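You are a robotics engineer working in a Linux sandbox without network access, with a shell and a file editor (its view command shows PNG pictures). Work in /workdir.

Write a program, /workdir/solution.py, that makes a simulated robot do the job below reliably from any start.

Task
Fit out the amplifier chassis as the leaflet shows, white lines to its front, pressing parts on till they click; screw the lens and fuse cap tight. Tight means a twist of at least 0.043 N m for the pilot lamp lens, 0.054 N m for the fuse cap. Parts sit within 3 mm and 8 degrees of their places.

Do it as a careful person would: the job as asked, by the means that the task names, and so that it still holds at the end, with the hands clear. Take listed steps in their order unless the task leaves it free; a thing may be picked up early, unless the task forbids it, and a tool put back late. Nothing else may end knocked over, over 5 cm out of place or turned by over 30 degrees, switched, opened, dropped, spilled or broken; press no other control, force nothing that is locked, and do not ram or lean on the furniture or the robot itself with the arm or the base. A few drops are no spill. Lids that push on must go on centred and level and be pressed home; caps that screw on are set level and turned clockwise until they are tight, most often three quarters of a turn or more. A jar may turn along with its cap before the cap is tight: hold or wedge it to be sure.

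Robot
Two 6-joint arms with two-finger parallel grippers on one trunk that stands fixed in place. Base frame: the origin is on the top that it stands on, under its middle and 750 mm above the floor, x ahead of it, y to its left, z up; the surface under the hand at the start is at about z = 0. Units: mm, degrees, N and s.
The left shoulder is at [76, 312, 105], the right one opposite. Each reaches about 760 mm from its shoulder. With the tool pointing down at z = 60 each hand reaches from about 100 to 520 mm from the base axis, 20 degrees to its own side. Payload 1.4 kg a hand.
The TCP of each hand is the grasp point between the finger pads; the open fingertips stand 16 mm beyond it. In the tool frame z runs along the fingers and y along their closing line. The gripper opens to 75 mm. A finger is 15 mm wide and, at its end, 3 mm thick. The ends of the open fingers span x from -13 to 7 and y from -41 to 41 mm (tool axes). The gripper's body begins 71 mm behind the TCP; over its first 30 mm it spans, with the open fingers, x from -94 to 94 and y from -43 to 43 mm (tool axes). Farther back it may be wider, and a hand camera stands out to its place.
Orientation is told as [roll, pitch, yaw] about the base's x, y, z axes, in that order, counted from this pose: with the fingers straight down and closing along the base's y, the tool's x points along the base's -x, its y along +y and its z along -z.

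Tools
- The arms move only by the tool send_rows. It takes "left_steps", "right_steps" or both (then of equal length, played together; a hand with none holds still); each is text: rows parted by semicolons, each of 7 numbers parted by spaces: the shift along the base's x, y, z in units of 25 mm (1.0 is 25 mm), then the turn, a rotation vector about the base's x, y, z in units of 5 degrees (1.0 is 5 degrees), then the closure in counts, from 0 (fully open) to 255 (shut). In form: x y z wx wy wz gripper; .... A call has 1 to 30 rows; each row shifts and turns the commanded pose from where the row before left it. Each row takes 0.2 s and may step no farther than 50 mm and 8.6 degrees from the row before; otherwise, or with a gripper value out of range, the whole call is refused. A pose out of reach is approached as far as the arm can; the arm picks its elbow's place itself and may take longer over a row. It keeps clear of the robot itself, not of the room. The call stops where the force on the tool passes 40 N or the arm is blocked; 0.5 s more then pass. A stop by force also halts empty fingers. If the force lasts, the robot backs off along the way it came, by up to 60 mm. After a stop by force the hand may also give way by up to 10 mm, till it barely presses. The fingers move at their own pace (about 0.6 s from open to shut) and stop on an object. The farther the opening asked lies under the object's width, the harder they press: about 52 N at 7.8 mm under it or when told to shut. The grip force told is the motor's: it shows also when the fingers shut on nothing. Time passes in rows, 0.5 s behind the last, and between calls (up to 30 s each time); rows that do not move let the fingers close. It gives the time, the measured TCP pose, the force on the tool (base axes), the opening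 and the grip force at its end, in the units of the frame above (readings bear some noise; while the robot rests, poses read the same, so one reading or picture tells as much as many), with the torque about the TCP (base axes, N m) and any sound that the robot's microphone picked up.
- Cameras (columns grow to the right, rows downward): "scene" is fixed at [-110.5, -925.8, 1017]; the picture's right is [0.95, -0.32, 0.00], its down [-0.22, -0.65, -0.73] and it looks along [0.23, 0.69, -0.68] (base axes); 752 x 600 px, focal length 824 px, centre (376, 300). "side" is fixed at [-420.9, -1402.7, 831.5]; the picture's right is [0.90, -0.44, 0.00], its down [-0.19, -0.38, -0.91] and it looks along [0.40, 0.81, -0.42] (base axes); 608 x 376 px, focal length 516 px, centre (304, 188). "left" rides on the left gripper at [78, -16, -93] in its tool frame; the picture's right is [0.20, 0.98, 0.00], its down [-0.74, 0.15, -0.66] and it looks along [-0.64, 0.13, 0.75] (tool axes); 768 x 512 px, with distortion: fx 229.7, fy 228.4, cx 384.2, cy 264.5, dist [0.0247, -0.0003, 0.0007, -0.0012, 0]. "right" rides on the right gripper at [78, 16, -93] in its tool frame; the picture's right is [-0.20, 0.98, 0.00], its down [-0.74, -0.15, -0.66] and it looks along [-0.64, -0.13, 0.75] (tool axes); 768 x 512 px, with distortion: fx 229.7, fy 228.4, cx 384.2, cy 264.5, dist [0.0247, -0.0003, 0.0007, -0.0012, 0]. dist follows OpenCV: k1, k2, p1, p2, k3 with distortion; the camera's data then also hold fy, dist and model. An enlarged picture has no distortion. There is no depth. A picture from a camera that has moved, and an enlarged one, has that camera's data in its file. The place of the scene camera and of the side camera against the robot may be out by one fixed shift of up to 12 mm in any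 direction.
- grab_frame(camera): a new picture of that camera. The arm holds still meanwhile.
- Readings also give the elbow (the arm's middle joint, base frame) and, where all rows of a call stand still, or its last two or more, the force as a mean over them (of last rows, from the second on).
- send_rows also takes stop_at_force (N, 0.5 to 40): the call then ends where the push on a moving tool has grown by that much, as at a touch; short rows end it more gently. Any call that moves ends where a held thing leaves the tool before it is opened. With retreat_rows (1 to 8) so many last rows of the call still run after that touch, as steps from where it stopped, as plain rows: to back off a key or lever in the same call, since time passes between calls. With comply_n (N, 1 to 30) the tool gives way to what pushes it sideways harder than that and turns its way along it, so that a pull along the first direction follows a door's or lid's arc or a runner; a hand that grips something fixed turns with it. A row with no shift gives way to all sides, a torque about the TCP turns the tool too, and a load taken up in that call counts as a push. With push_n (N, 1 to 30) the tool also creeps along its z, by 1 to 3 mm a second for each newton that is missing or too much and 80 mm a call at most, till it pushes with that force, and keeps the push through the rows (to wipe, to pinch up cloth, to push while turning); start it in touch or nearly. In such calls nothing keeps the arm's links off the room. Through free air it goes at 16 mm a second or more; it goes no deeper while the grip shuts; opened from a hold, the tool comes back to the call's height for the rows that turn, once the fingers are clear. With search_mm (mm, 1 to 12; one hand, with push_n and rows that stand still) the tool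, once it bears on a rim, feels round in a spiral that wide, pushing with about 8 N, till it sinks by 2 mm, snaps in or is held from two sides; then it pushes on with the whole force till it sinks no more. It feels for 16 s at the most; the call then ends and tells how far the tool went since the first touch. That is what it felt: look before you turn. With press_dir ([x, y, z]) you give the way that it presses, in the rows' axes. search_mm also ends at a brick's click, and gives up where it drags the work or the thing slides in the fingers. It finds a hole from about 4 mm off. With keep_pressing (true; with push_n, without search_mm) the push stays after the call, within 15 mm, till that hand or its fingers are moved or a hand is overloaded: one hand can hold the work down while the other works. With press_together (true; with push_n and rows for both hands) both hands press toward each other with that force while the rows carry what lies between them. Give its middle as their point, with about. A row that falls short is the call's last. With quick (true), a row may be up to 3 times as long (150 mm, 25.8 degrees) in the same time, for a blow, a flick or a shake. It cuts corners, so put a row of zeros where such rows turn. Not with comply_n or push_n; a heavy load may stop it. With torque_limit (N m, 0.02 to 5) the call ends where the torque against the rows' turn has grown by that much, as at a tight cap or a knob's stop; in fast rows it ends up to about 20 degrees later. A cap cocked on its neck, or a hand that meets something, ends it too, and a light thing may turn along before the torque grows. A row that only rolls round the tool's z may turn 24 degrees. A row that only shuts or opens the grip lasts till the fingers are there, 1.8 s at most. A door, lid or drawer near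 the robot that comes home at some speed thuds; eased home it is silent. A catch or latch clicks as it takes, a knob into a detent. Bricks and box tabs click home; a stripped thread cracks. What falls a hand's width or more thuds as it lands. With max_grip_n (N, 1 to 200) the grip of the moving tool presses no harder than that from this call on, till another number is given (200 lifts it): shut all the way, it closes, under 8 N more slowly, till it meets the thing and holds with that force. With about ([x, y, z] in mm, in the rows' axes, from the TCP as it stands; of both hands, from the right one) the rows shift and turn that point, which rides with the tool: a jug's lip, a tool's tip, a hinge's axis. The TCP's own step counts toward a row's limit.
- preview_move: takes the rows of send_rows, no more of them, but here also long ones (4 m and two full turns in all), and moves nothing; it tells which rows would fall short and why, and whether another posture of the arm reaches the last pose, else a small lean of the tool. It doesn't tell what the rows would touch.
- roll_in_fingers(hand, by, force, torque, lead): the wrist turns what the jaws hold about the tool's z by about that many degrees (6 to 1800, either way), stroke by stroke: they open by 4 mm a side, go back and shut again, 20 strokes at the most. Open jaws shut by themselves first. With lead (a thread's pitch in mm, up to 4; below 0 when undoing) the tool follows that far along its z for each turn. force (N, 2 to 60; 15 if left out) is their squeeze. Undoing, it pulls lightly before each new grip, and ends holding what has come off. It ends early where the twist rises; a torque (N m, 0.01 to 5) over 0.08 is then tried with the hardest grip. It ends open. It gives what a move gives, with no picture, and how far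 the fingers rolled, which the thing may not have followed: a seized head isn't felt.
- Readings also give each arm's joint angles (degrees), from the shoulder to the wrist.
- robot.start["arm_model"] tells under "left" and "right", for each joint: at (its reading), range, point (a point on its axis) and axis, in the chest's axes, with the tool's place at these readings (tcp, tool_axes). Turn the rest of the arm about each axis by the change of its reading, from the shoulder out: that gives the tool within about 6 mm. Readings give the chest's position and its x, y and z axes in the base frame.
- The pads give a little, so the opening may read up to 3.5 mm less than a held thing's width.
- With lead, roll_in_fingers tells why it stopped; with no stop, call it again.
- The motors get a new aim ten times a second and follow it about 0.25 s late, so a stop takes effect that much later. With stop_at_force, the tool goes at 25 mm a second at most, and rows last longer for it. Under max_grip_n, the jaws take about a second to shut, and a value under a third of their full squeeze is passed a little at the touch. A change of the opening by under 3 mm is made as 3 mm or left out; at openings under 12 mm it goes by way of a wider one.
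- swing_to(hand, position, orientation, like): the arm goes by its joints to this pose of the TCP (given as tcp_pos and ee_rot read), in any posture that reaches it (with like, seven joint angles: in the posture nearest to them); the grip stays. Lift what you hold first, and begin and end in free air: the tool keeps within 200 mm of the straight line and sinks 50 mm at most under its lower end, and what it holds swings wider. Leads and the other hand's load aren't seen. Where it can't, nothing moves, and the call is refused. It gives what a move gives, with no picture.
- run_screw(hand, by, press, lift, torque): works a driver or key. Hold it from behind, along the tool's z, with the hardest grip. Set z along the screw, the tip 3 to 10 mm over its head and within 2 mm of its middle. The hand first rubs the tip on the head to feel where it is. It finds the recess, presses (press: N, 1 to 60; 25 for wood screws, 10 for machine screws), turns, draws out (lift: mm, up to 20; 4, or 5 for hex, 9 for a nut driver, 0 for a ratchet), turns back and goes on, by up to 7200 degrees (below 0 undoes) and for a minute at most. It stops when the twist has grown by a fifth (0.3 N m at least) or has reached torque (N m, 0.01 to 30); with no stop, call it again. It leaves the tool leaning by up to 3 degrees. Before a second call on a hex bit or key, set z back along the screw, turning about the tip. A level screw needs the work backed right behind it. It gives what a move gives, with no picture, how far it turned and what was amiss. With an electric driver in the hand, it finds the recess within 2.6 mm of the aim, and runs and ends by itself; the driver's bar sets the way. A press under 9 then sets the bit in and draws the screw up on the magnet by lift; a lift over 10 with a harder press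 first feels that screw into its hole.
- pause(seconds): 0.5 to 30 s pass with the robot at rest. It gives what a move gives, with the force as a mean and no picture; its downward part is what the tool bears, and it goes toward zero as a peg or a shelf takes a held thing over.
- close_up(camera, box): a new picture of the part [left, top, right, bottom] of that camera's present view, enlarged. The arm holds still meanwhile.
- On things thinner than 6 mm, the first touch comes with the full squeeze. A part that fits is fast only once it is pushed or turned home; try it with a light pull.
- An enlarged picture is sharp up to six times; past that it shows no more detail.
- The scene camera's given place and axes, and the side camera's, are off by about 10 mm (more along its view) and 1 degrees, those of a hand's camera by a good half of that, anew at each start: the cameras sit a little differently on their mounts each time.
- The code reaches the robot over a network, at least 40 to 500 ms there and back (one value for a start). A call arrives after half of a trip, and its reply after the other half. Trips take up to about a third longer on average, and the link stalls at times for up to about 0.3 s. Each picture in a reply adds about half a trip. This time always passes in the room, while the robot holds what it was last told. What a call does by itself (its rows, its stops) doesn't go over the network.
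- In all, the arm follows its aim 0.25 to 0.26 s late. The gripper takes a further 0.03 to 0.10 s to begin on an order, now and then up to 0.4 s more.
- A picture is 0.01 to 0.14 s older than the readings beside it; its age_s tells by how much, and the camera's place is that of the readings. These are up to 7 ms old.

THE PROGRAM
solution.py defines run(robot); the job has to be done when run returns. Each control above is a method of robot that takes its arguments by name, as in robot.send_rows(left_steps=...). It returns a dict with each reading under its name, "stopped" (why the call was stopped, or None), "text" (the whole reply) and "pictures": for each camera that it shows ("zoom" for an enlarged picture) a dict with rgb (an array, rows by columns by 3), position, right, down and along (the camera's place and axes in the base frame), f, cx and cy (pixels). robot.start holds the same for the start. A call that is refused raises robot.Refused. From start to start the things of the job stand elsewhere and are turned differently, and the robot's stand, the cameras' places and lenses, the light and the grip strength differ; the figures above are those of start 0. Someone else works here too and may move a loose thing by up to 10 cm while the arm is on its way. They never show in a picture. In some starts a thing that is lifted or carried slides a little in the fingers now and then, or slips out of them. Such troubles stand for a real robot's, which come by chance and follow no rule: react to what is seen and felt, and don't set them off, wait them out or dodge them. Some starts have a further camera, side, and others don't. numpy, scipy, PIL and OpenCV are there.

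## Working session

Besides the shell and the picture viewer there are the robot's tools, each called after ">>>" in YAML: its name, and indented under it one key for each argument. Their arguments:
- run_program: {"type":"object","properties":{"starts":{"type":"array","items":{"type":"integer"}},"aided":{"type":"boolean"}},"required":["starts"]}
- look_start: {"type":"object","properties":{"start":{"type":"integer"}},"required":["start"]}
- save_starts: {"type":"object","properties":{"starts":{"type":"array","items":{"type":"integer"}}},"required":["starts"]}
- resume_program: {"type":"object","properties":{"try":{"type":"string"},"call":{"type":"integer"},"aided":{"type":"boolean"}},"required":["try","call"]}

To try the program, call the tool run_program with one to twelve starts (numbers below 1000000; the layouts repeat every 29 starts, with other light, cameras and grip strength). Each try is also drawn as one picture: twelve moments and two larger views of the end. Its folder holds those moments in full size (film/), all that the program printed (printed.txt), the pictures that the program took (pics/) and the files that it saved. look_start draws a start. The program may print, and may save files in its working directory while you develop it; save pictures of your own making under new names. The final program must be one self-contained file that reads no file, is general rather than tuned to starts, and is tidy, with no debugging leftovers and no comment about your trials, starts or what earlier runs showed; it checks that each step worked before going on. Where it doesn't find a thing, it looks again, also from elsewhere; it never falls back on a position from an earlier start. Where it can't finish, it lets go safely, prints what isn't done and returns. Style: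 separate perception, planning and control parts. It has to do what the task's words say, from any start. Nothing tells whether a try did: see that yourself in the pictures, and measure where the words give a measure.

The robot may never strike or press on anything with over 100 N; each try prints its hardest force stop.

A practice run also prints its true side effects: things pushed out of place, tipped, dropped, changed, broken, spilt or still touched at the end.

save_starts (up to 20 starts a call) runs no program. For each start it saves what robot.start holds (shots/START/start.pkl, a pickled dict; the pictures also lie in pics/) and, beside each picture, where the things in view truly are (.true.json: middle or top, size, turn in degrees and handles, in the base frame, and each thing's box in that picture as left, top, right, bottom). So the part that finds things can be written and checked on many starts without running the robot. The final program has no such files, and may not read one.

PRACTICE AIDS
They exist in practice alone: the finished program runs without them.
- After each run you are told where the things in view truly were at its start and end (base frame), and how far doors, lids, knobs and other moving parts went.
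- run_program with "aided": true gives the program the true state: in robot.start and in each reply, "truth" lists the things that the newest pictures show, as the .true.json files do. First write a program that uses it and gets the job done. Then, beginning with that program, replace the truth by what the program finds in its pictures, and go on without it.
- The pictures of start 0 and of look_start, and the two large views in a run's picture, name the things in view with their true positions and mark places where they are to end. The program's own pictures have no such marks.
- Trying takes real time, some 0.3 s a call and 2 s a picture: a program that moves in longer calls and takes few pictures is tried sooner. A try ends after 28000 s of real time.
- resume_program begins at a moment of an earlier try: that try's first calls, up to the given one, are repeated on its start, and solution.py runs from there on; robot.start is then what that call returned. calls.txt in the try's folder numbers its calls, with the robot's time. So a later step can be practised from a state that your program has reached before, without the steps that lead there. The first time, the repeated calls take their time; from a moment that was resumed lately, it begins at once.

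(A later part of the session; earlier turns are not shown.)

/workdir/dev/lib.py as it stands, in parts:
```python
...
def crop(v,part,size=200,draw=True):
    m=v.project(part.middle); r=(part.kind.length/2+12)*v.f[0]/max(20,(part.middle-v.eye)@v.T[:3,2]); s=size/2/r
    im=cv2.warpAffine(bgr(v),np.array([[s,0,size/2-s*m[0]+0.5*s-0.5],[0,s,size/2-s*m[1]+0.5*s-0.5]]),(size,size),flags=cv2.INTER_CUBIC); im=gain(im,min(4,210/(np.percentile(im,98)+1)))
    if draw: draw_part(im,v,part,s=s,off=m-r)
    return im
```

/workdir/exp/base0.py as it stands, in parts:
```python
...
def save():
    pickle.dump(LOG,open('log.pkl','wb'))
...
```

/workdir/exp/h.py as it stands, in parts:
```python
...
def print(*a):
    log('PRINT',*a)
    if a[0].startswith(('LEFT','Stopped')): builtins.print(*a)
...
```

>>> run_program:
  starts: [378,382,383,386,392,393,394,396,397,398,399,400]

```text
start 378: the program ran to its end; ended at 1731 s after 905 calls; force stops 0; side effects: none; picture: runs/035_start378/film.png
truly, at the start (base frame, mm): power tube middle [295.0, 509.0, 49.0], turned -126.0 degrees; power tube middle [331.0, 451.0, 51.0], turned -120.0 degrees; rectifier tube middle [288.0, 590.0, 53.0], turned 134.0 degrees; filter capacitor middle [277.0, 728.0, 16.0], turned -87.0 degrees; preamp tube middle [221.0, 623.0, 19.0], turned 156.0 degrees; preamp tube middle [196.0, 553.0, 19.0], turned -146.0 degrees; preamp tube middle [355.0, 695.0, 10.0], turned 80.0 degrees; tube shield middle [334.0, -151.0, 21.0], turned -172.0 degrees; tube shield middle [280.0, -143.0, 21.0], turned -95.0 degrees; tube shield middle [168.0, -179.0, 21.0], turned -9.0 degrees; fuse cap middle [211.0, -68.0, 22.0], turned -177.0 degrees; pilot lamp lens middle [339.0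, -84.0, 17.0], turned -90.0 degrees; amplifier knob middle [265.0, -71.0, 18.0], turned -28.0 degrees; amplifier knob middle [224.0, -108.0, 18.0], turned 91.0 degrees; amplifier knob middle [258.0, -193.0, 18.0], turned 93.0 degrees; amplifier knob middle [220.0, -230.0, 18.0], turned -7.0 degrees
truly, at the end (base frame, mm): power tube middle [310.0, 278.0, 99.0], turned -89.0 degrees; power tube middle [310.0, 340.0, 99.0], turned -91.0 degrees; rectifier tube middle [310.0, 216.0, 104.0], turned -89.0 degrees; filter capacitor middle [254.0, 196.0, 95.0], turned -91.0 degrees; preamp tube middle [256.0, 261.0, 88.0], turned -153.0 degrees; tube shield middle [256.0, 261.0, 91.0], turned 152.0 degrees; tube shield middle [256.0, 313.0, 91.0], turned 15.0 degrees; tube shield middle [256.0, 365.0, 91.0], turned -151.0 degrees; fuse cap middle [200.0, 40.0, 83.0], turned -132.0 degrees; pilot lamp lens middle [200.0, 105.0, 67.0], turned -7.0 degrees; amplifier knob middle [200.0, 173.0, 71.0], turned -89.0 degrees; amplifier knob middle [200.0, 317.0, 71.0], turned -90.0 degrees; amplifier knob middle [200.0, 269.0, 71.0], turned -91.0 degrees; amplifier knob middle [200.0, 221.0, 71.0], turned -88.0 degrees; amplifier knob middle [200.0, 365.0, 71.0], turned -91.0 degrees; letter middle [268.0, -350.0, 2.0], turned -178.0 degrees
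All parts are fitted.

start 382: the program ran to its end; ended at 1606 s after 1027 calls; force stops 0; side effects: none; picture: runs/035_start382/film.png
truly, at the start (base frame, mm): power tube middle [283.0, 622.0, 24.0], turned -143.0 degrees; power tube middle [296.0, 441.0, 49.0], turned -17.0 degrees; rectifier tube middle [420.0, 685.0, 15.0], turned -165.0 degrees; filter capacitor middle [428.0, 552.0, 16.0], turned 178.0 degrees; preamp tube middle [241.0, 595.0, 19.0], turned -19.0 degrees; preamp tube middle [203.0, 527.0, 19.0], turned -116.0 degrees; preamp tube middle [221.0, 646.0, 19.0], turned 118.0 degrees; tube shield middle [339.0, -135.0, 41.0], turned -90.0 degrees; tube shield middle [327.0, -195.0, 21.0], turned -6.0 degrees; tube shield middle [152.0, -195.0, 21.0], turned -59.0 degrees; fuse cap middle [138.0, 93.0, 22.0], turned -142.0 degrees; pilot lamp lens middle [325.0, -29.0, 17.0], turned -62.0 degrees; amplifier knob middle [222.0, -89.0, 18.0], turned -125.0 degrees; amplifier knob middle [333.0, -81.0, 18.0], turned 85.0 degrees; amplifier knob middle [276.0, -143.0, 18.0], turned -80.0 degrees; amplifier knob middle [257.0, -192.0, 18.0], turned 58.0 degrees
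truly, at the end (base frame, mm): power tube middle [310.0, 278.0, 99.0], turned -90.0 degrees; power tube middle [310.0, 340.0, 99.0], turned -90.0 degrees; rectifier tube middle [310.0, 216.0, 104.0], turned -89.0 degrees; filter capacitor middle [254.0, 196.0, 95.0], turned -90.0 degrees; tube shield middle [256.0, 365.0, 91.0], turned -150.0 degrees; tube shield middle [256.0, 313.0, 91.0], turned 179.0 degrees; tube shield middle [256.0, 261.0, 91.0], turned -150.0 degrees; fuse cap middle [200.0, 40.0, 83.0], turned 2.0 degrees; pilot lamp lens middle [200.0, 105.0, 67.0], turned -1.0 degrees; amplifier knob middle [200.0, 365.0, 71.0], turned -89.0 degrees; amplifier knob middle [200.0, 317.0, 71.0], turned -89.0 degrees; amplifier knob middle [200.0, 269.0, 71.0], turned -89.0 degrees; amplifier knob middle [200.0, 221.0, 71.0], turned -89.0 degrees; amplifier knob middle [200.0, 173.0, 71.0], turned -90.0 degrees; letter middle [264.0, -347.0, 2.0], turned -177.0 degrees; letter middle [268.0, -350.0, 1.0], turned -180.0 degrees
All parts are fitted.

start 383: the program ran to its end; ended at 1316 s after 861 calls; force stops 0; side effects: none; picture: runs/035_start383/film.png
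truly, at the start (base frame, mm): mains fuse middle [217.0, 447.0, 25.0], turned -90.0 degrees; power tube middle [413.0, 653.0, 15.0], turned 18.0 degrees; power tube middle [331.0, 451.0, 51.0], turned -120.0 degrees; rectifier tube middle [252.0, 623.0, 25.0], turned -41.0 degrees; filter capacitor middle [225.0, 537.0, 25.0], turned -17.0 degrees; preamp tube middle [270.0, 552.0, 42.0], turned -90.0 degrees; preamp tube middle [270.0, 502.0, 42.0], turned -90.0 degrees; preamp tube middle [270.0, 452.0, 42.0], turned -90.0 degrees; tube shield middle [290.0, -192.0, 21.0], turned 89.0 degrees; tube shield middle [339.0, -187.0, 41.0], turned -90.0 degrees; tube shield middle [284.0, -241.0, 21.0], turned -12.0 degrees; fuse cap middle [136.0, 14.0, 22.0], turned -135.0 degrees; pilot lamp lens middle [312.0, -25.0, 17.0], turned -46.0 degrees; amplifier knob middle [256.0, -29.0, 18.0], turned 167.0 degrees; amplifier knob middle [279.0, -75.0, 18.0], turned -71.0 degrees; amplifier knob middle [286.0, -144.0, 18.0], turned -42.0 degrees
truly, at the end (base frame, mm): power tube middle [310.0, 278.0, 99.0], turned -90.0 degrees; power tube middle [310.0, 340.0, 99.0], turned -90.0 degrees; rectifier tube middle [310.0, 216.0, 104.0], turned -90.0 degrees; filter capacitor middle [254.0, 196.0, 95.0], turned -90.0 degrees; preamp tube middle [256.0, 261.0, 88.0], turned 0.0 degrees; preamp tube middle [256.0, 313.0, 88.0], turned 1.0 degrees; tube shield middle [256.0, 261.0, 91.0], turned 15.0 degrees; tube shield middle [256.0, 365.0, 91.0], turned 1.0 degrees; tube shield middle [256.0, 313.0, 91.0], turned -165.0 degrees; fuse cap middle [200.0, 40.0, 83.0], turned -102.0 degrees; pilot lamp lens middle [200.0, 105.0, 67.0], turned 80.0 degrees; amplifier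 knob middle [200.0, 173.0, 71.0], turned -90.0 degrees; amplifier knob middle [200.0, 269.0, 71.0], turned -90.0 degrees; amplifier knob middle [200.0, 317.0, 71.0], turned -89.0 degrees; amplifier knob middle [200.0, 221.0, 71.0], turned -90.0 degrees; amplifier knob middle [200.0, 365.0, 71.0], turned -89.0 degrees
All parts are fitted.

start 386: the program ran to its end; ended at 1638 s after 1029 calls; force stops 0; side effects: none; picture: runs/035_start386/film.png
truly, at the start (base frame, mm): power tube middle [223.0, 648.0, 25.0], turned -31.0 degrees; power tube middle [293.0, 450.0, 49.0], turned 34.0 degrees; rectifier tube middle [298.0, 670.0, 22.0], turned 67.0 degrees; filter capacitor middle [272.0, 604.0, 25.0], turned -131.0 degrees; preamp tube middle [210.0, 587.0, 19.0], turned 49.0 degrees; preamp tube middle [381.0, 419.0, 10.0], turned -39.0 degrees; tube shield middle [339.0, -135.0, 41.0], turned -90.0 degrees; tube shield middle [339.0, -187.0, 41.0], turned -90.0 degrees; tube shield middle [298.0, -250.0, 21.0], turned -156.0 degrees; fuse cap middle [155.0, -28.0, 22.0], turned -154.0 degrees; pilot lamp lens middle [339.0, -84.0, 17.0], turned -90.0 degrees; amplifier knob middle [276.0, -47.0, 18.0], turned -70.0 degrees; amplifier knob middle [250.0, -98.0, 18.0], turned -39.0 degrees; amplifier knob middle [276.0, -143.0, 18.0], turned -80.0 degrees; amplifier knob middle [235.0, -156.0, 18.0], turned 89.0 degrees; amplifier knob middle [176.0, -161.0, 18.0], turned -152.0 degrees
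truly, at the end (base frame, mm): power tube middle [310.0, 278.0, 99.0], turned -90.0 degrees; power tube middle [310.0, 340.0, 99.0], turned -90.0 degrees; rectifier tube middle [310.0, 216.0, 104.0], turned -89.0 degrees; filter capacitor middle [254.0, 196.0, 95.0], turned -90.0 degrees; preamp tube middle [256.0, 313.0, 88.0], turned -55.0 degrees; preamp tube middle [256.0, 261.0, 88.0], turned -11.0 degrees; tube shield middle [256.0, 365.0, 91.0], turned -45.0 degrees; tube shield middle [256.0, 313.0, 91.0], turned 15.0 degrees; tube shield middle [256.0, 261.0, 91.0], turned 148.0 degrees; fuse cap middle [200.0, 40.0, 83.0], turned -123.0 degrees; pilot lamp lens middle [200.0, 105.0, 67.0], turned 2.0 degrees; amplifier knob middle [200.0, 365.0, 71.0], turned -89.0 degrees; amplifier knob middle [200.0, 269.0, 71.0], turned -90.0 degrees; amplifier knob middle [200.0, 221.0, 71.0], turned -91.0 degrees; amplifier knob middle [200.0, 317.0, 71.0], turned -88.0 degrees; amplifier knob middle [200.0, 173.0, 71.0], turned -93.0 degrees
All parts are fitted.

start 392: the program ran to its end; ended at 1906 s after 1153 calls; force stops 0; side effects: none; picture: runs/035_start392/film.png
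truly, at the start (base frame, mm): power tube middle [331.0, 417.0, 51.0], turned -65.0 degrees; power tube middle [226.0, 477.0, 25.0], turned -164.0 degrees; rectifier tube middle [230.0, 363.0, 24.0], turned -35.0 degrees; filter capacitor middle [201.0, 426.0, 25.0], turned 127.0 degrees; preamp tube middle [296.0, 364.0, 19.0], turned -179.0 degrees; preamp tube middle [282.0, 467.0, 19.0], turned -122.0 degrees; preamp tube middle [270.0, 302.0, 42.0], turned -90.0 degrees; tube shield middle [283.0, -291.0, 21.0], turned -156.0 degrees; tube shield middle [331.0, -364.0, 21.0], turned -99.0 degrees; tube shield middle [185.0, -289.0, 21.0], turned -133.0 degrees; fuse cap middle [154.0, -199.0, 22.0], turned -165.0 degrees; pilot lamp lens middle [339.0, -234.0, 17.0], turned -90.0 degrees; amplifier knob middle [328.0, -183.0, 18.0], turned 107.0 degrees; amplifier knob middle [224.0, -179.0, 18.0], turned -25.0 degrees; amplifier knob middle [225.0, -341.0, 18.0], turned -120.0 degrees; amplifier knob middle [276.0, -341.0, 18.0], turned -50.0 degrees
truly, at the end (base frame, mm): power tube middle [310.0, 190.0, 99.0], turned -91.0 degrees; power tube middle [310.0, 128.0, 99.0], turned -90.0 degrees; rectifier tube middle [310.0, 66.0, 104.0], turned -90.0 degrees; filter capacitor middle [254.0, 46.0, 95.0], turned -90.0 degrees; preamp tube middle [256.0, 163.0, 88.0], turned 154.0 degrees; preamp tube middle [256.0, 215.0, 88.0], turned -45.0 degrees; tube shield middle [256.0, 215.0, 91.0], turned 133.0 degrees; tube shield middle [256.0, 163.0, 91.0], turned -119.0 degrees; tube shield middle [256.0, 111.0, 91.0], turned -142.0 degrees; fuse cap middle [200.0, -110.0, 83.0], turned -26.0 degrees; pilot lamp lens middle [200.0, -45.0, 67.0], turned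 109.0 degrees; amplifier knob middle [200.0, 23.0, 71.0], turned -90.0 degrees; amplifier knob middle [200.0, 167.0, 71.0], turned -89.0 degrees; amplifier knob middle [200.0, 119.0, 71.0], turned -88.0 degrees; amplifier knob middle [200.0, 71.0, 71.0], turned -91.0 degrees; amplifier knob middle [200.0, 215.0, 71.0], turned -90.0 degrees
All parts are fitted.

start 393: the program ran to its end; ended at 1535 s after 966 calls; force stops 0; side effects: none; picture: runs/035_start393/film.png
truly, at the start (base frame, mm): mains fuse middle [217.0, 347.0, 25.0], turned -90.0 degrees; power tube middle [269.0, 608.0, 16.0], turned -111.0 degrees; power tube middle [331.0, 351.0, 51.0], turned -120.0 degrees; rectifier tube middle [207.0, 454.0, 25.0], turned -88.0 degrees; filter capacitor middle [331.0, 409.0, 46.0], turned -110.0 degrees; preamp tube middle [270.0, 452.0, 42.0], turned -90.0 degrees; preamp tube middle [346.0, 619.0, 10.0], turned -87.0 degrees; preamp tube middle [264.0, 507.0, 19.0], turned 83.0 degrees; tube shield middle [339.0, -235.0, 41.0], turned -90.0 degrees; tube shield middle [277.0, -241.0, 21.0], turned -86.0 degrees; tube shield middle [215.0, -231.0, 21.0], turned 127.0 degrees; fuse cap middle [148.0, -27.0, 22.0], turned -116.0 degrees; pilot lamp lens middle [339.0, -184.0, 17.0], turned -90.0 degrees; amplifier knob middle [276.0, -195.0, 18.0], turned -125.0 degrees; amplifier knob middle [276.0, -295.0, 18.0], turned -51.0 degrees; amplifier knob middle [228.0, -291.0, 18.0], turned 1.0 degrees
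truly, at the end (base frame, mm): power tube middle [310.0, 178.0, 99.0], turned -90.0 degrees; power tube middle [310.0, 240.0, 99.0], turned -90.0 degrees; rectifier tube middle [310.0, 116.0, 104.0], turned -90.0 degrees; filter capacitor middle [254.0, 96.0, 95.0], turned -89.0 degrees; preamp tube middle [256.0, 265.0, 88.0], turned -45.0 degrees; preamp tube middle [256.0, 161.0, 88.0], turned -4.0 degrees; preamp tube middle [256.0, 213.0, 88.0], turned 119.0 degrees; tube shield middle [256.0, 265.0, 91.0], turned 0.0 degrees; tube shield middle [256.0, 161.0, 91.0], turned 151.0 degrees; tube shield middle [256.0, 213.0, 91.0], turned -92.0 degrees; fuse cap middle [200.0, -60.0, 83.0], turned 94.0 degrees; pilot lamp lens middle [200.0, 5.0, 67.0], turned 92.0 degrees; amplifier knob middle [200.0, 265.0, 71.0], turned -90.0 degrees; amplifier knob middle [200.0, 121.0, 71.0], turned -90.0 degrees; amplifier knob middle [200.0, 169.0, 71.0], turned -92.0 degrees; amplifier knob middle [200.0, 217.0, 71.0], turned -89.0 degrees
All parts are fitted.

start 394: the program ran to its end; ended at 1603 s after 946 calls; force stops 0; side effects: none; picture: runs/035_start394/film.png
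truly, at the start (base frame, mm): mains fuse middle [217.0, 347.0, 25.0], turned -90.0 degrees; power tube middle [247.0, 627.0, 15.0], turned -78.0 degrees; power tube middle [370.0, 348.0, 15.0], turned 13.0 degrees; rectifier tube middle [331.0, 525.0, 56.0], turned -75.0 degrees; filter capacitor middle [331.0, 409.0, 46.0], turned -110.0 degrees; preamp tube middle [270.0, 452.0, 42.0], turned -90.0 degrees; preamp tube middle [228.0, 407.0, 19.0], turned -24.0 degrees; preamp tube middle [249.0, 489.0, 19.0], turned 70.0 degrees; tube shield middle [339.0, -235.0, 41.0], turned -90.0 degrees; tube shield middle [339.0, -287.0, 41.0], turned -90.0 degrees; tube shield middle [161.0, -137.0, 21.0], turned -93.0 degrees; fuse cap middle [234.0, -352.0, 22.0], turned 150.0 degrees; pilot lamp lens middle [339.0, -184.0, 17.0], turned -90.0 degrees; amplifier knob middle [239.0, -152.0, 18.0], turned -164.0 degrees; amplifier knob middle [276.0, -195.0, 18.0], turned -125.0 degrees; amplifier knob middle [225.0, -243.0, 18.0], turned 64.0 degrees
truly, at the end (base frame, mm): power tube middle [310.0, 178.0, 99.0], turned -90.0 degrees; power tube middle [310.0, 240.0, 99.0], turned -89.0 degrees; rectifier tube middle [310.0, 116.0, 104.0], turned -90.0 degrees; filter capacitor middle [254.0, 96.0, 95.0], turned -88.0 degrees; preamp tube middle [256.0, 265.0, 88.0], turned -45.0 degrees; preamp tube middle [256.0, 161.0, 88.0], turned 42.0 degrees; preamp tube middle [256.0, 213.0, 88.0], turned -27.0 degrees; tube shield middle [256.0, 265.0, 91.0], turned -135.0 degrees; tube shield middle [256.0, 213.0, 91.0], turned 120.0 degrees; tube shield middle [256.0, 161.0, 91.0], turned 168.0 degrees; fuse cap middle [200.0, -60.0, 83.0], turned -78.0 degrees; pilot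 lamp lens middle [200.0, 5.0, 67.0], turned -15.0 degrees; amplifier knob middle [200.0, 265.0, 71.0], turned -89.0 degrees; amplifier knob middle [200.0, 121.0, 71.0], turned -91.0 degrees; amplifier knob middle [200.0, 217.0, 71.0], turned -90.0 degrees; amplifier knob middle [200.0, 169.0, 71.0], turned -91.0 degrees
All parts are fitted.

start 396: the program ran to its end; ended at 1741 s after 1044 calls; force stops 0; side effects: none; picture: runs/035_start396/film.png
truly, at the start (base frame, mm): power tube middle [209.0, 491.0, 25.0], turned -27.0 degrees; power tube middle [331.0, 451.0, 51.0], turned -120.0 degrees; rectifier tube middle [204.0, 586.0, 25.0], turned -71.0 degrees; filter capacitor middle [323.0, 714.0, 16.0], turned 90.0 degrees; preamp tube middle [260.0, 584.0, 19.0], turned 87.0 degrees; preamp tube middle [293.0, 614.0, 19.0], turned -157.0 degrees; preamp tube middle [270.0, 452.0, 42.0], turned -90.0 degrees; tube shield middle [339.0, -135.0, 41.0], turned -90.0 degrees; tube shield middle [226.0, -199.0, 21.0], turned -33.0 degrees; tube shield middle [325.0, -276.0, 12.0], turned 90.0 degrees; fuse cap middle [147.0, 81.0, 22.0], turned -71.0 degrees; pilot lamp lens middle [328.0, -72.0, 17.0], turned 171.0 degrees; amplifier knob middle [276.0, -47.0, 18.0], turned -70.0 degrees; amplifier knob middle [266.0, -114.0, 18.0], turned -35.0 degrees; amplifier knob middle [220.0, -127.0, 18.0], turned -22.0 degrees; amplifier knob middle [289.0, -189.0, 18.0], turned 110.0 degrees
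truly, at the end (base frame, mm): power tube middle [310.0, 278.0, 99.0], turned -89.0 degrees; power tube middle [310.0, 340.0, 99.0], turned -90.0 degrees; rectifier tube middle [310.0, 216.0, 104.0], turned -90.0 degrees; filter capacitor middle [254.0, 196.0, 95.0], turned -90.0 degrees; preamp tube middle [256.0, 261.0, 88.0], turned 125.0 degrees; preamp tube middle [256.0, 313.0, 88.0], turned -34.0 degrees; preamp tube middle [256.0, 365.0, 88.0], turned -45.0 degrees; tube shield middle [256.0, 365.0, 91.0], turned 133.0 degrees; tube shield middle [256.0, 313.0, 91.0], turned -4.0 degrees; tube shield middle [256.0, 261.0, 91.0], turned -86.0 degrees; fuse cap middle [200.0, 40.0, 83.0], turned 20.0 degrees; pilot lamp lens middle [200.0, 105.0, 67.0], turned -112.0 degrees; amplifier knob middle [200.0, 365.0, 71.0], turned -88.0 degrees; amplifier knob middle [200.0, 269.0, 71.0], turned -90.0 degrees; amplifier knob middle [200.0, 317.0, 71.0], turned -89.0 degrees; amplifier knob middle [200.0, 221.0, 71.0], turned -93.0 degrees
All parts are fitted.

start 397: the program ran to its end; ended at 1474 s after 888 calls; force stops 0; side effects: none; picture: runs/035_start397/film.png
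truly, at the start (base frame, mm): mains fuse middle [217.0, 447.0, 25.0], turned -90.0 degrees; power tube middle [397.0, 682.0, 16.0], turned 0.0 degrees; power tube middle [331.0, 451.0, 51.0], turned -120.0 degrees; rectifier tube middle [204.0, 489.0, 25.0], turned 46.0 degrees; filter capacitor middle [331.0, 509.0, 46.0], turned -110.0 degrees; preamp tube middle [275.0, 636.0, 19.0], turned 84.0 degrees; preamp tube middle [270.0, 502.0, 42.0], turned -90.0 degrees; preamp tube middle [236.0, 587.0, 19.0], turned -44.0 degrees; tube shield middle [339.0, -135.0, 41.0], turned -90.0 degrees; tube shield middle [222.0, -215.0, 21.0], turned 52.0 degrees; tube shield middle [173.0, -250.0, 21.0], turned 70.0 degrees; fuse cap middle [213.0, -62.0, 22.0], turned -93.0 degrees; pilot lamp lens middle [309.0, -61.0, 17.0], turned 46.0 degrees; amplifier knob middle [230.0, -107.0, 18.0], turned 78.0 degrees; amplifier knob middle [267.0, -27.0, 18.0], turned 10.0 degrees; amplifier knob middle [330.0, -195.0, 18.0], turned 115.0 degrees
truly, at the end (base frame, mm): power tube middle [310.0, 278.0, 99.0], turned -91.0 degrees; power tube middle [310.0, 340.0, 99.0], turned -91.0 degrees; rectifier tube middle [310.0, 216.0, 104.0], turned -89.0 degrees; filter capacitor middle [254.0, 196.0, 95.0], turned -89.0 degrees; preamp tube middle [256.0, 261.0, 88.0], turned -79.0 degrees; preamp tube middle [256.0, 365.0, 88.0], turned -45.0 degrees; preamp tube middle [256.0, 313.0, 88.0], turned -137.0 degrees; tube shield middle [256.0, 365.0, 91.0], turned -44.0 degrees; tube shield middle [256.0, 313.0, 91.0], turned -104.0 degrees; tube shield middle [256.0, 261.0, 91.0], turned -75.0 degrees; fuse cap middle [200.0, 40.0, 83.0], turned 23.0 degrees; pilot lamp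 lens middle [200.0, 105.0, 67.0], turned -11.0 degrees; amplifier knob middle [200.0, 365.0, 71.0], turned -89.0 degrees; amplifier knob middle [200.0, 269.0, 71.0], turned -90.0 degrees; amplifier knob middle [200.0, 221.0, 71.0], turned -90.0 degrees; amplifier knob middle [200.0, 317.0, 71.0], turned -90.0 degrees
All parts are fitted.

start 398: the program ran to its end; ended at 1353 s after 822 calls; force stops 0; side effects: none; picture: runs/035_start398/film.png
truly, at the start (base frame, mm): mains fuse middle [217.0, 447.0, 25.0], turned -90.0 degrees; power tube middle [331.0, 567.0, 51.0], turned -65.0 degrees; power tube middle [331.0, 451.0, 51.0], turned -120.0 degrees; rectifier tube middle [331.0, 625.0, 56.0], turned -75.0 degrees; filter capacitor middle [331.0, 509.0, 46.0], turned -110.0 degrees; preamp tube middle [226.0, 601.0, 19.0], turned -36.0 degrees; preamp tube middle [270.0, 502.0, 42.0], turned -90.0 degrees; preamp tube middle [221.0, 554.0, 19.0], turned -14.0 degrees; tube shield middle [225.0, -179.0, 21.0], turned 127.0 degrees; tube shield middle [319.0, -221.0, 21.0], turned 84.0 degrees; tube shield middle [202.0, -249.0, 21.0], turned 126.0 degrees; fuse cap middle [167.0, -107.0, 22.0], turned -143.0 degrees; pilot lamp lens middle [339.0, -84.0, 17.0], turned -90.0 degrees; amplifier knob middle [276.0, -47.0, 18.0], turned -70.0 degrees; amplifier knob middle [321.0, -37.0, 18.0], turned -82.0 degrees; amplifier knob middle [296.0, -141.0, 18.0], turned 19.0 degrees
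truly, at the end (base frame, mm): mains fuse middle [200.0, 40.0, 75.0], turned 105.0 degrees; power tube middle [310.0, 278.0, 99.0], turned -91.0 degrees; power tube middle [310.0, 340.0, 99.0], turned -90.0 degrees; rectifier tube middle [310.0, 216.0, 104.0], turned -89.0 degrees; filter capacitor middle [254.0, 196.0, 95.0], turned -90.0 degrees; preamp tube middle [256.0, 313.0, 88.0], turned -94.0 degrees; preamp tube middle [256.0, 365.0, 88.0], turned -45.0 degrees; preamp tube middle [256.0, 261.0, 88.0], turned 176.0 degrees; tube shield middle [256.0, 365.0, 91.0], turned 15.0 degrees; tube shield middle [256.0, 261.0, 91.0], turned -141.0 degrees; tube shield middle [256.0, 313.0, 91.0], turned 147.0 degrees; fuse cap middle [200.0, 40.0, 83.0], turned -100.0 degrees; pilot lamp lens middle [200.0, 105.0, 67.0], turned 2.0 degrees; amplifier knob middle [200.0, 173.0, 71.0], turned -90.0 degrees; amplifier knob middle [200.0, 221.0, 71.0], turned -91.0 degrees; amplifier knob middle [200.0, 317.0, 71.0], turned -91.0 degrees
All parts are fitted.

start 399: the program ran to its end; ended at 1871 s after 928 calls; force stops 0; side effects: none; picture: runs/035_start399/film.png
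truly, at the start (base frame, mm): mains fuse middle [216.0, 446.0, 25.0], turned -98.0 degrees; power tube middle [379.0, 601.0, 15.0], turned 8.0 degrees; power tube middle [331.0, 451.0, 51.0], turned -120.0 degrees; rectifier tube middle [212.0, 524.0, 25.0], turned 58.0 degrees; filter capacitor middle [331.0, 509.0, 46.0], turned -110.0 degrees; preamp tube middle [253.0, 637.0, 19.0], turned -57.0 degrees; preamp tube middle [231.0, 588.0, 19.0], turned 92.0 degrees; preamp tube middle [231.0, 473.0, 23.0], turned 81.0 degrees; tube shield middle [226.0, -203.0, 21.0], turned 149.0 degrees; tube shield middle [339.0, -187.0, 41.0], turned -90.0 degrees; tube shield middle [193.0, -251.0, 21.0], turned -162.0 degrees; fuse cap middle [157.0, -50.0, 22.0], turned -7.0 degrees; pilot lamp lens middle [234.0, -82.0, 17.0], turned 122.0 degrees; amplifier knob middle [330.0, -79.0, 18.0], turned 131.0 degrees; amplifier knob middle [277.0, -118.0, 18.0], turned 64.0 degrees; amplifier knob middle [223.0, -139.0, 18.0], turned 48.0 degrees
truly, at the end (base frame, mm): power tube middle [310.0, 278.0, 99.0], turned -90.0 degrees; power tube middle [310.0, 340.0, 99.0], turned -90.0 degrees; rectifier tube middle [310.0, 216.0, 104.0], turned -91.0 degrees; filter capacitor middle [254.0, 196.0, 95.0], turned -91.0 degrees; preamp tube middle [256.0, 261.0, 88.0], turned -11.0 degrees; preamp tube middle [256.0, 365.0, 88.0], turned -34.0 degrees; tube shield middle [256.0, 313.0, 91.0], turned -13.0 degrees; tube shield middle [256.0, 365.0, 91.0], turned 150.0 degrees; tube shield middle [256.0, 261.0, 91.0], turned 85.0 degrees; fuse cap middle [200.0, 40.0, 83.0], turned -67.0 degrees; pilot lamp lens middle [200.0, 105.0, 67.0], turned 49.0 degrees; amplifier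 knob middle [200.0, 365.0, 71.0], turned -91.0 degrees; amplifier knob middle [200.0, 317.0, 71.0], turned -91.0 degrees; amplifier knob middle [200.0, 221.0, 71.0], turned -90.0 degrees; amplifier knob middle [200.0, 269.0, 71.0], turned -89.0 degrees; amplifier knob middle [200.0, 173.0, 71.0], turned -90.0 degrees
All parts are fitted.

start 400: the program ran to its end; ended at 1662 s after 1022 calls; force stops 0; side effects: none; picture: runs/035_start400/film.png
truly, at the start (base frame, mm): mains fuse middle [217.0, 397.0, 25.0], turned -90.0 degrees; power tube middle [424.0, 591.0, 15.0], turned -155.0 degrees; power tube middle [219.0, 499.0, 25.0], turned -134.0 degrees; rectifier tube middle [291.0, 575.0, 25.0], turned 84.0 degrees; filter capacitor middle [331.0, 459.0, 46.0], turned -110.0 degrees; preamp tube middle [212.0, 449.0, 19.0], turned -85.0 degrees; preamp tube middle [229.0, 554.0, 19.0], turned -107.0 degrees; preamp tube middle [326.0, 403.0, 37.0], turned -34.0 degrees; tube shield middle [224.0, -245.0, 21.0], turned 163.0 degrees; tube shield middle [339.0, -237.0, 41.0], turned -90.0 degrees; tube shield middle [345.0, -308.0, 21.0], turned 124.0 degrees; fuse cap middle [192.0, -194.0, 22.0], turned -119.0 degrees; pilot lamp lens middle [339.0, -134.0, 17.0], turned -90.0 degrees; amplifier knob middle [305.0, -80.0, 18.0], turned -77.0 degrees; amplifier knob middle [276.0, -145.0, 18.0], turned -125.0 degrees; amplifier knob middle [325.0, -183.0, 18.0], turned -42.0 degrees
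truly, at the end (base frame, mm): power tube middle [310.0, 228.0, 99.0], turned -90.0 degrees; power tube middle [310.0, 290.0, 99.0], turned -90.0 degrees; rectifier tube middle [310.0, 166.0, 104.0], turned -90.0 degrees; filter capacitor middle [254.0, 146.0, 95.0], turned -90.0 degrees; preamp tube middle [256.0, 211.0, 88.0], turned 132.0 degrees; preamp tube middle [256.0, 263.0, 88.0], turned -98.0 degrees; tube shield middle [256.0, 263.0, 91.0], turned 135.0 degrees; tube shield middle [256.0, 315.0, 91.0], turned -14.0 degrees; tube shield middle [256.0, 211.0, 91.0], turned 47.0 degrees; fuse cap middle [200.0, -10.0, 83.0], turned 69.0 degrees; pilot lamp lens middle [200.0, 55.0, 67.0], turned -50.0 degrees; amplifier knob middle [200.0, 123.0, 71.0], turned -89.0 degrees; amplifier knob middle [200.0, 267.0, 71.0], turned -89.0 degrees; amplifier knob middle [200.0, 219.0, 71.0], turned -92.0 degrees; amplifier knob middle [200.0, 171.0, 71.0], turned -90.0 degrees; amplifier knob middle [200.0, 315.0, 71.0], turned -90.0 degrees
black knob: the fingers met something on their way to the black knob
black knob: the black knob has slid in the fingers
black knob: the right arm is held up
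black knob: the right arm is held up
All parts are fitted.
```

```bash
cd /workdir; ls; ls runs | tail -20; cmp solution.py bak/solution_v15.py && echo same; for d in runs/035_start*; do echo "== $d"; cat $d/printed.txt; done
```

```text
b.sh
bak
dev
exp
l.sh
pics
runs
shots
solution.py
src
start0
v
034_start355
034_start356
034_start358
034_start359
034_start360
034_start361
034_start362
034_start366
035_start378
035_start382
035_start383
035_start386
035_start392
035_start393
035_start394
035_start396
035_start397
035_start398
035_start399
035_start400
same
== runs/035_start378
All parts are fitted.
== runs/035_start382
All parts are fitted.
== runs/035_start383
All parts are fitted.
== runs/035_start386
All parts are fitted.
== runs/035_start392
All parts are fitted.
== runs/035_start393
All parts are fitted.
== runs/035_start394
All parts are fitted.
== runs/035_start396
All parts are fitted.
== runs/035_start397
All parts are fitted.
== runs/035_start398
All parts are fitted.
== runs/035_start399
All parts are fitted.
== runs/035_start400
black knob: the fingers met something on their way to the black knob
black knob: the black knob has slid in the fingers
black knob: the right arm is held up
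black knob: the right arm is held up
All parts are fitted.
```

```bash
cd /workdir; ls runs/035_start400 runs/035_start400/film; ls runs/035_start400/pics | wc -l
```

```text
runs/035_start400:
calls.txt
film
film.png
pics
printed.txt
solution.py

runs/035_start400/film:
00_0s.png
01_33s.png
02_101s.png
03_159s.png
04_254s.png
05_409s.png
06_568s.png
07_870s.png
08_1024s.png
09_1196s.png
10_1478s.png
11_1662s.png
550
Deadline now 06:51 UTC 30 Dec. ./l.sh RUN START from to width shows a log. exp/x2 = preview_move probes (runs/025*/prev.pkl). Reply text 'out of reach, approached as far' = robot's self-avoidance
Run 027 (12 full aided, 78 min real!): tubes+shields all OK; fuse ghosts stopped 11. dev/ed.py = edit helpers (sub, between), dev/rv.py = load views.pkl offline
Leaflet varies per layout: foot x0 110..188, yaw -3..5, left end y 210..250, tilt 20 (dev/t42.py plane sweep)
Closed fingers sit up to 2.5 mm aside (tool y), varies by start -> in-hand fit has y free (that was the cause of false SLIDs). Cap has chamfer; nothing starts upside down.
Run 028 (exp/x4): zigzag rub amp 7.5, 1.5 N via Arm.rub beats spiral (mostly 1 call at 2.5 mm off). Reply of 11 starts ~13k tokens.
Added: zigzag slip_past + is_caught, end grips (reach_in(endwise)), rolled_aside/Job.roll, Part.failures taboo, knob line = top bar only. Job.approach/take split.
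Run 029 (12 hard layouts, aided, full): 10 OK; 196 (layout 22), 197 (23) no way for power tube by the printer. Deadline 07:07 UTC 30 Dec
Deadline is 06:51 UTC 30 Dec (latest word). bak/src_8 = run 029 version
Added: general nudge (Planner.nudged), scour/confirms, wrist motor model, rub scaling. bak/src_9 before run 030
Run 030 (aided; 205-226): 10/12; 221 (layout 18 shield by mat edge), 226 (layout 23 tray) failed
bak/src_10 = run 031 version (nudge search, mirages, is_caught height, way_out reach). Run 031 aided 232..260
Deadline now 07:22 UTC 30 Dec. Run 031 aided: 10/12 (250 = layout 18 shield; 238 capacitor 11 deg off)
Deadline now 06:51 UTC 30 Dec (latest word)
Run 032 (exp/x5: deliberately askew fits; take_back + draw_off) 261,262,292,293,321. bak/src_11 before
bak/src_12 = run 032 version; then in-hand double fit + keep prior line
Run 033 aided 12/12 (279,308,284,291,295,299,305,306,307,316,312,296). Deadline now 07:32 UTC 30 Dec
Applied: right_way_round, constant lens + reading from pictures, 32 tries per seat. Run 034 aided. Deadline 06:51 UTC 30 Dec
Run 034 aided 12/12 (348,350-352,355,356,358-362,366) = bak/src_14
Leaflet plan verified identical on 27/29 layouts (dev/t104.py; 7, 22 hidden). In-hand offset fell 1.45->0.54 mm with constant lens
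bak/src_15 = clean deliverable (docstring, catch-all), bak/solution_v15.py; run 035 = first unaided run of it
```

```bash
cd /workdir; ls runs/035_start400/pics | tail -5; python3 -c "
from PIL import Image
im=Image.open('runs/035_start400/film.png'); print(im.size)
im=Image.open('runs/035_start400/film/11_1662s.png'); print(im.size)
"; wc runs/035_start400/calls.txt; head -c 1500 runs/035_start400/calls.txt
```

```text
982_zoom.png
989_left.json
989_left.png
990_zoom.json
990_zoom.png
(1280, 1000)
(640, 400)
 1022  4088 22687 runs/035_start400/calls.txt
1 2.0 s send_rows
2 4.2 s send_rows
3 6.3 s send_rows
4 6.4 s grab_frame
5 11.5 s send_rows
6 11.6 s grab_frame
7 11.9 s close_up
8 14.0 s send_rows
9 14.1 s grab_frame
10 14.5 s close_up
11 17.0 s send_rows
12 17.1 s grab_frame
13 17.7 s close_up
14 19.4 s send_rows
15 19.5 s grab_frame
16 19.7 s close_up
17 21.6 s send_rows
18 21.8 s grab_frame
19 22.0 s close_up
20 22.1 s close_up
21 24.0 s send_rows
22 24.2 s grab_frame
23 24.4 s close_up
24 24.6 s close_up
25 26.7 s send_rows
26 26.8 s grab_frame
27 27.1 s close_up
28 28.5 s send_rows
29 28.6 s grab_frame
30 28.9 s close_up
31 30.3 s send_rows
32 30.4 s grab_frame
33 30.6 s close_up
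34 32.7 s send_rows
35 32.8 s grab_frame
36 33.1 s close_up
37 34.6 s send_rows
38 34.7 s grab_frame
39 34.9 s close_up
40 37.2 s send_rows
41 37.3 s grab_frame
42 37.5 s close_up
43 39.7 s send_rows
44 39.8 s grab_frame
45 40.1 s close_up
46 66.2 s send_rows
47 68.7 s send_rows
48 68.8 s grab_frame
49 72.5 s send_rows
50 72.7 s grab_frame
51 72.9 s close_up
52 78.2 s send_rows
53 78.3 s grab_frame
54 78.7 s close_up
55 84.4 s send_rows
56 84.5 s grab_frame
57 84.7 s close_up
58 87.5 s send_rows
59 87.7 s grab_frame
60 87.9 s close_up
61 88.1 s close_up
62 90.0 s send_rows
63 90.1 s grab_frame
64 90.4 s close_up
65 90.5 s close_up
66 92.4 s send_rows
67 92.5 s grab_frame
68 92.8 s close_up
69 93.0 s close_up
70 95.5 s send_rows
71 95.6 s grab_frame
72 95.8 s close_up
73 98.1 s send_rows
74 98.2 s grab_frame
75 98.5 s close_up
76 100.2 s send_
```

View /workdir/runs/035_start400/film.png

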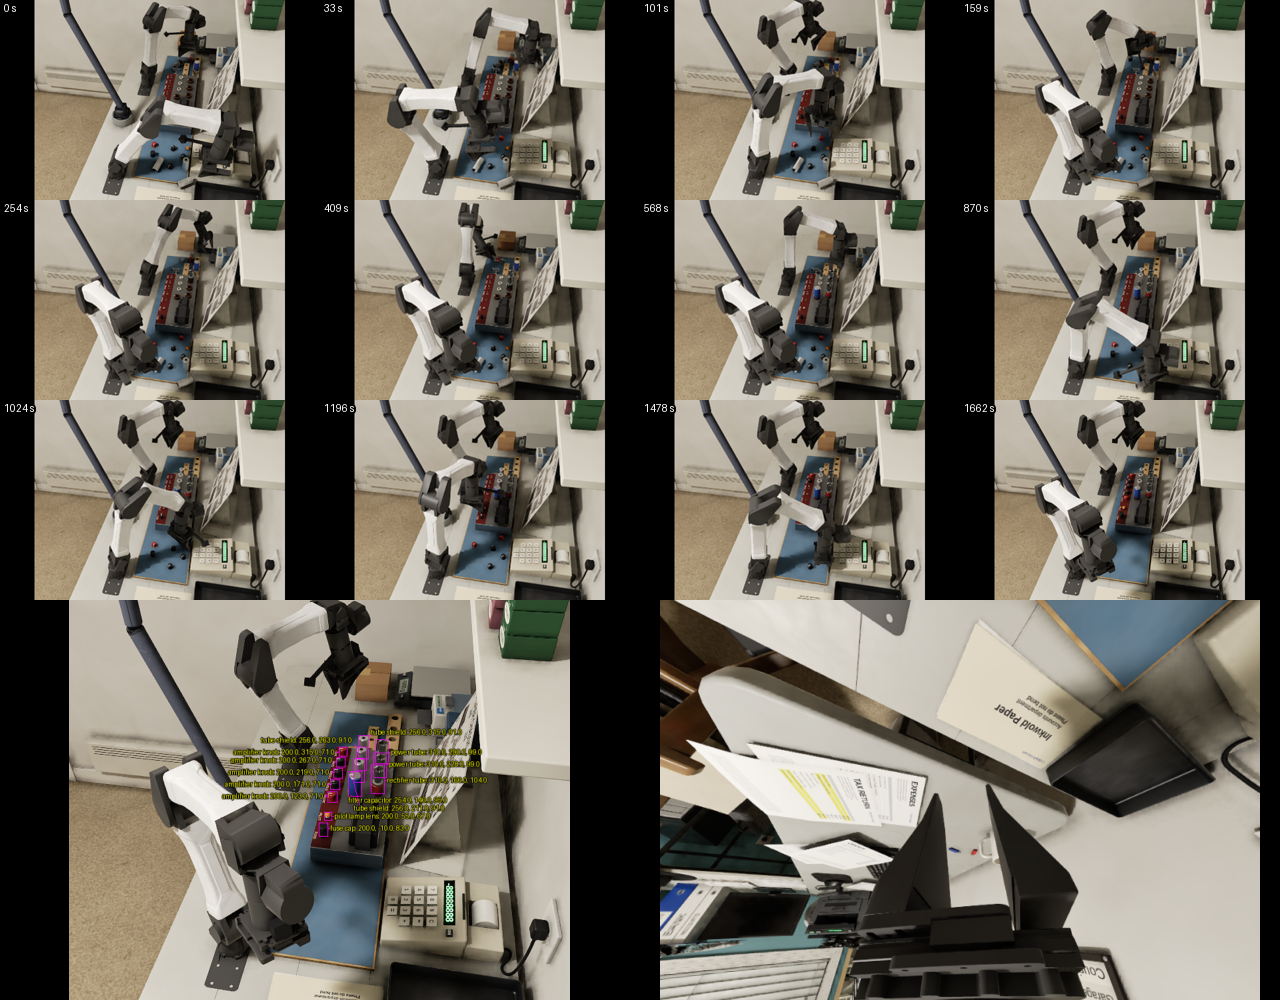

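```bash
cd /workdir; cat > dev/endm.py <<'EOF'
import sys,glob
from PIL import Image, ImageDraw
run=sys.argv[1]
ds=sorted(glob.glob(f'runs/{run}_start*'))
for k in range(0,len(ds),4):
    M=Image.new('RGB',(1600,1300))
    for i,d in enumerate(ds[k:k+4]):
        im=Image.open(d+'/film.png').convert('RGB').crop((150,660,550,985)).resize((800,650),Image.LANCZOS)
        ImageDraw.Draw(im).text((5,5),d,fill=(255,0,0))
        M.paste(im,((i%2)*800,(i//2)*650))
    M.save(f'v/end_{run}_{k//4}.png')
EOF
python3 dev/endm.py 035; ls v/end_035*
```

```text
v/end_035_0.png
v/end_035_1.png
v/end_035_2.png
```

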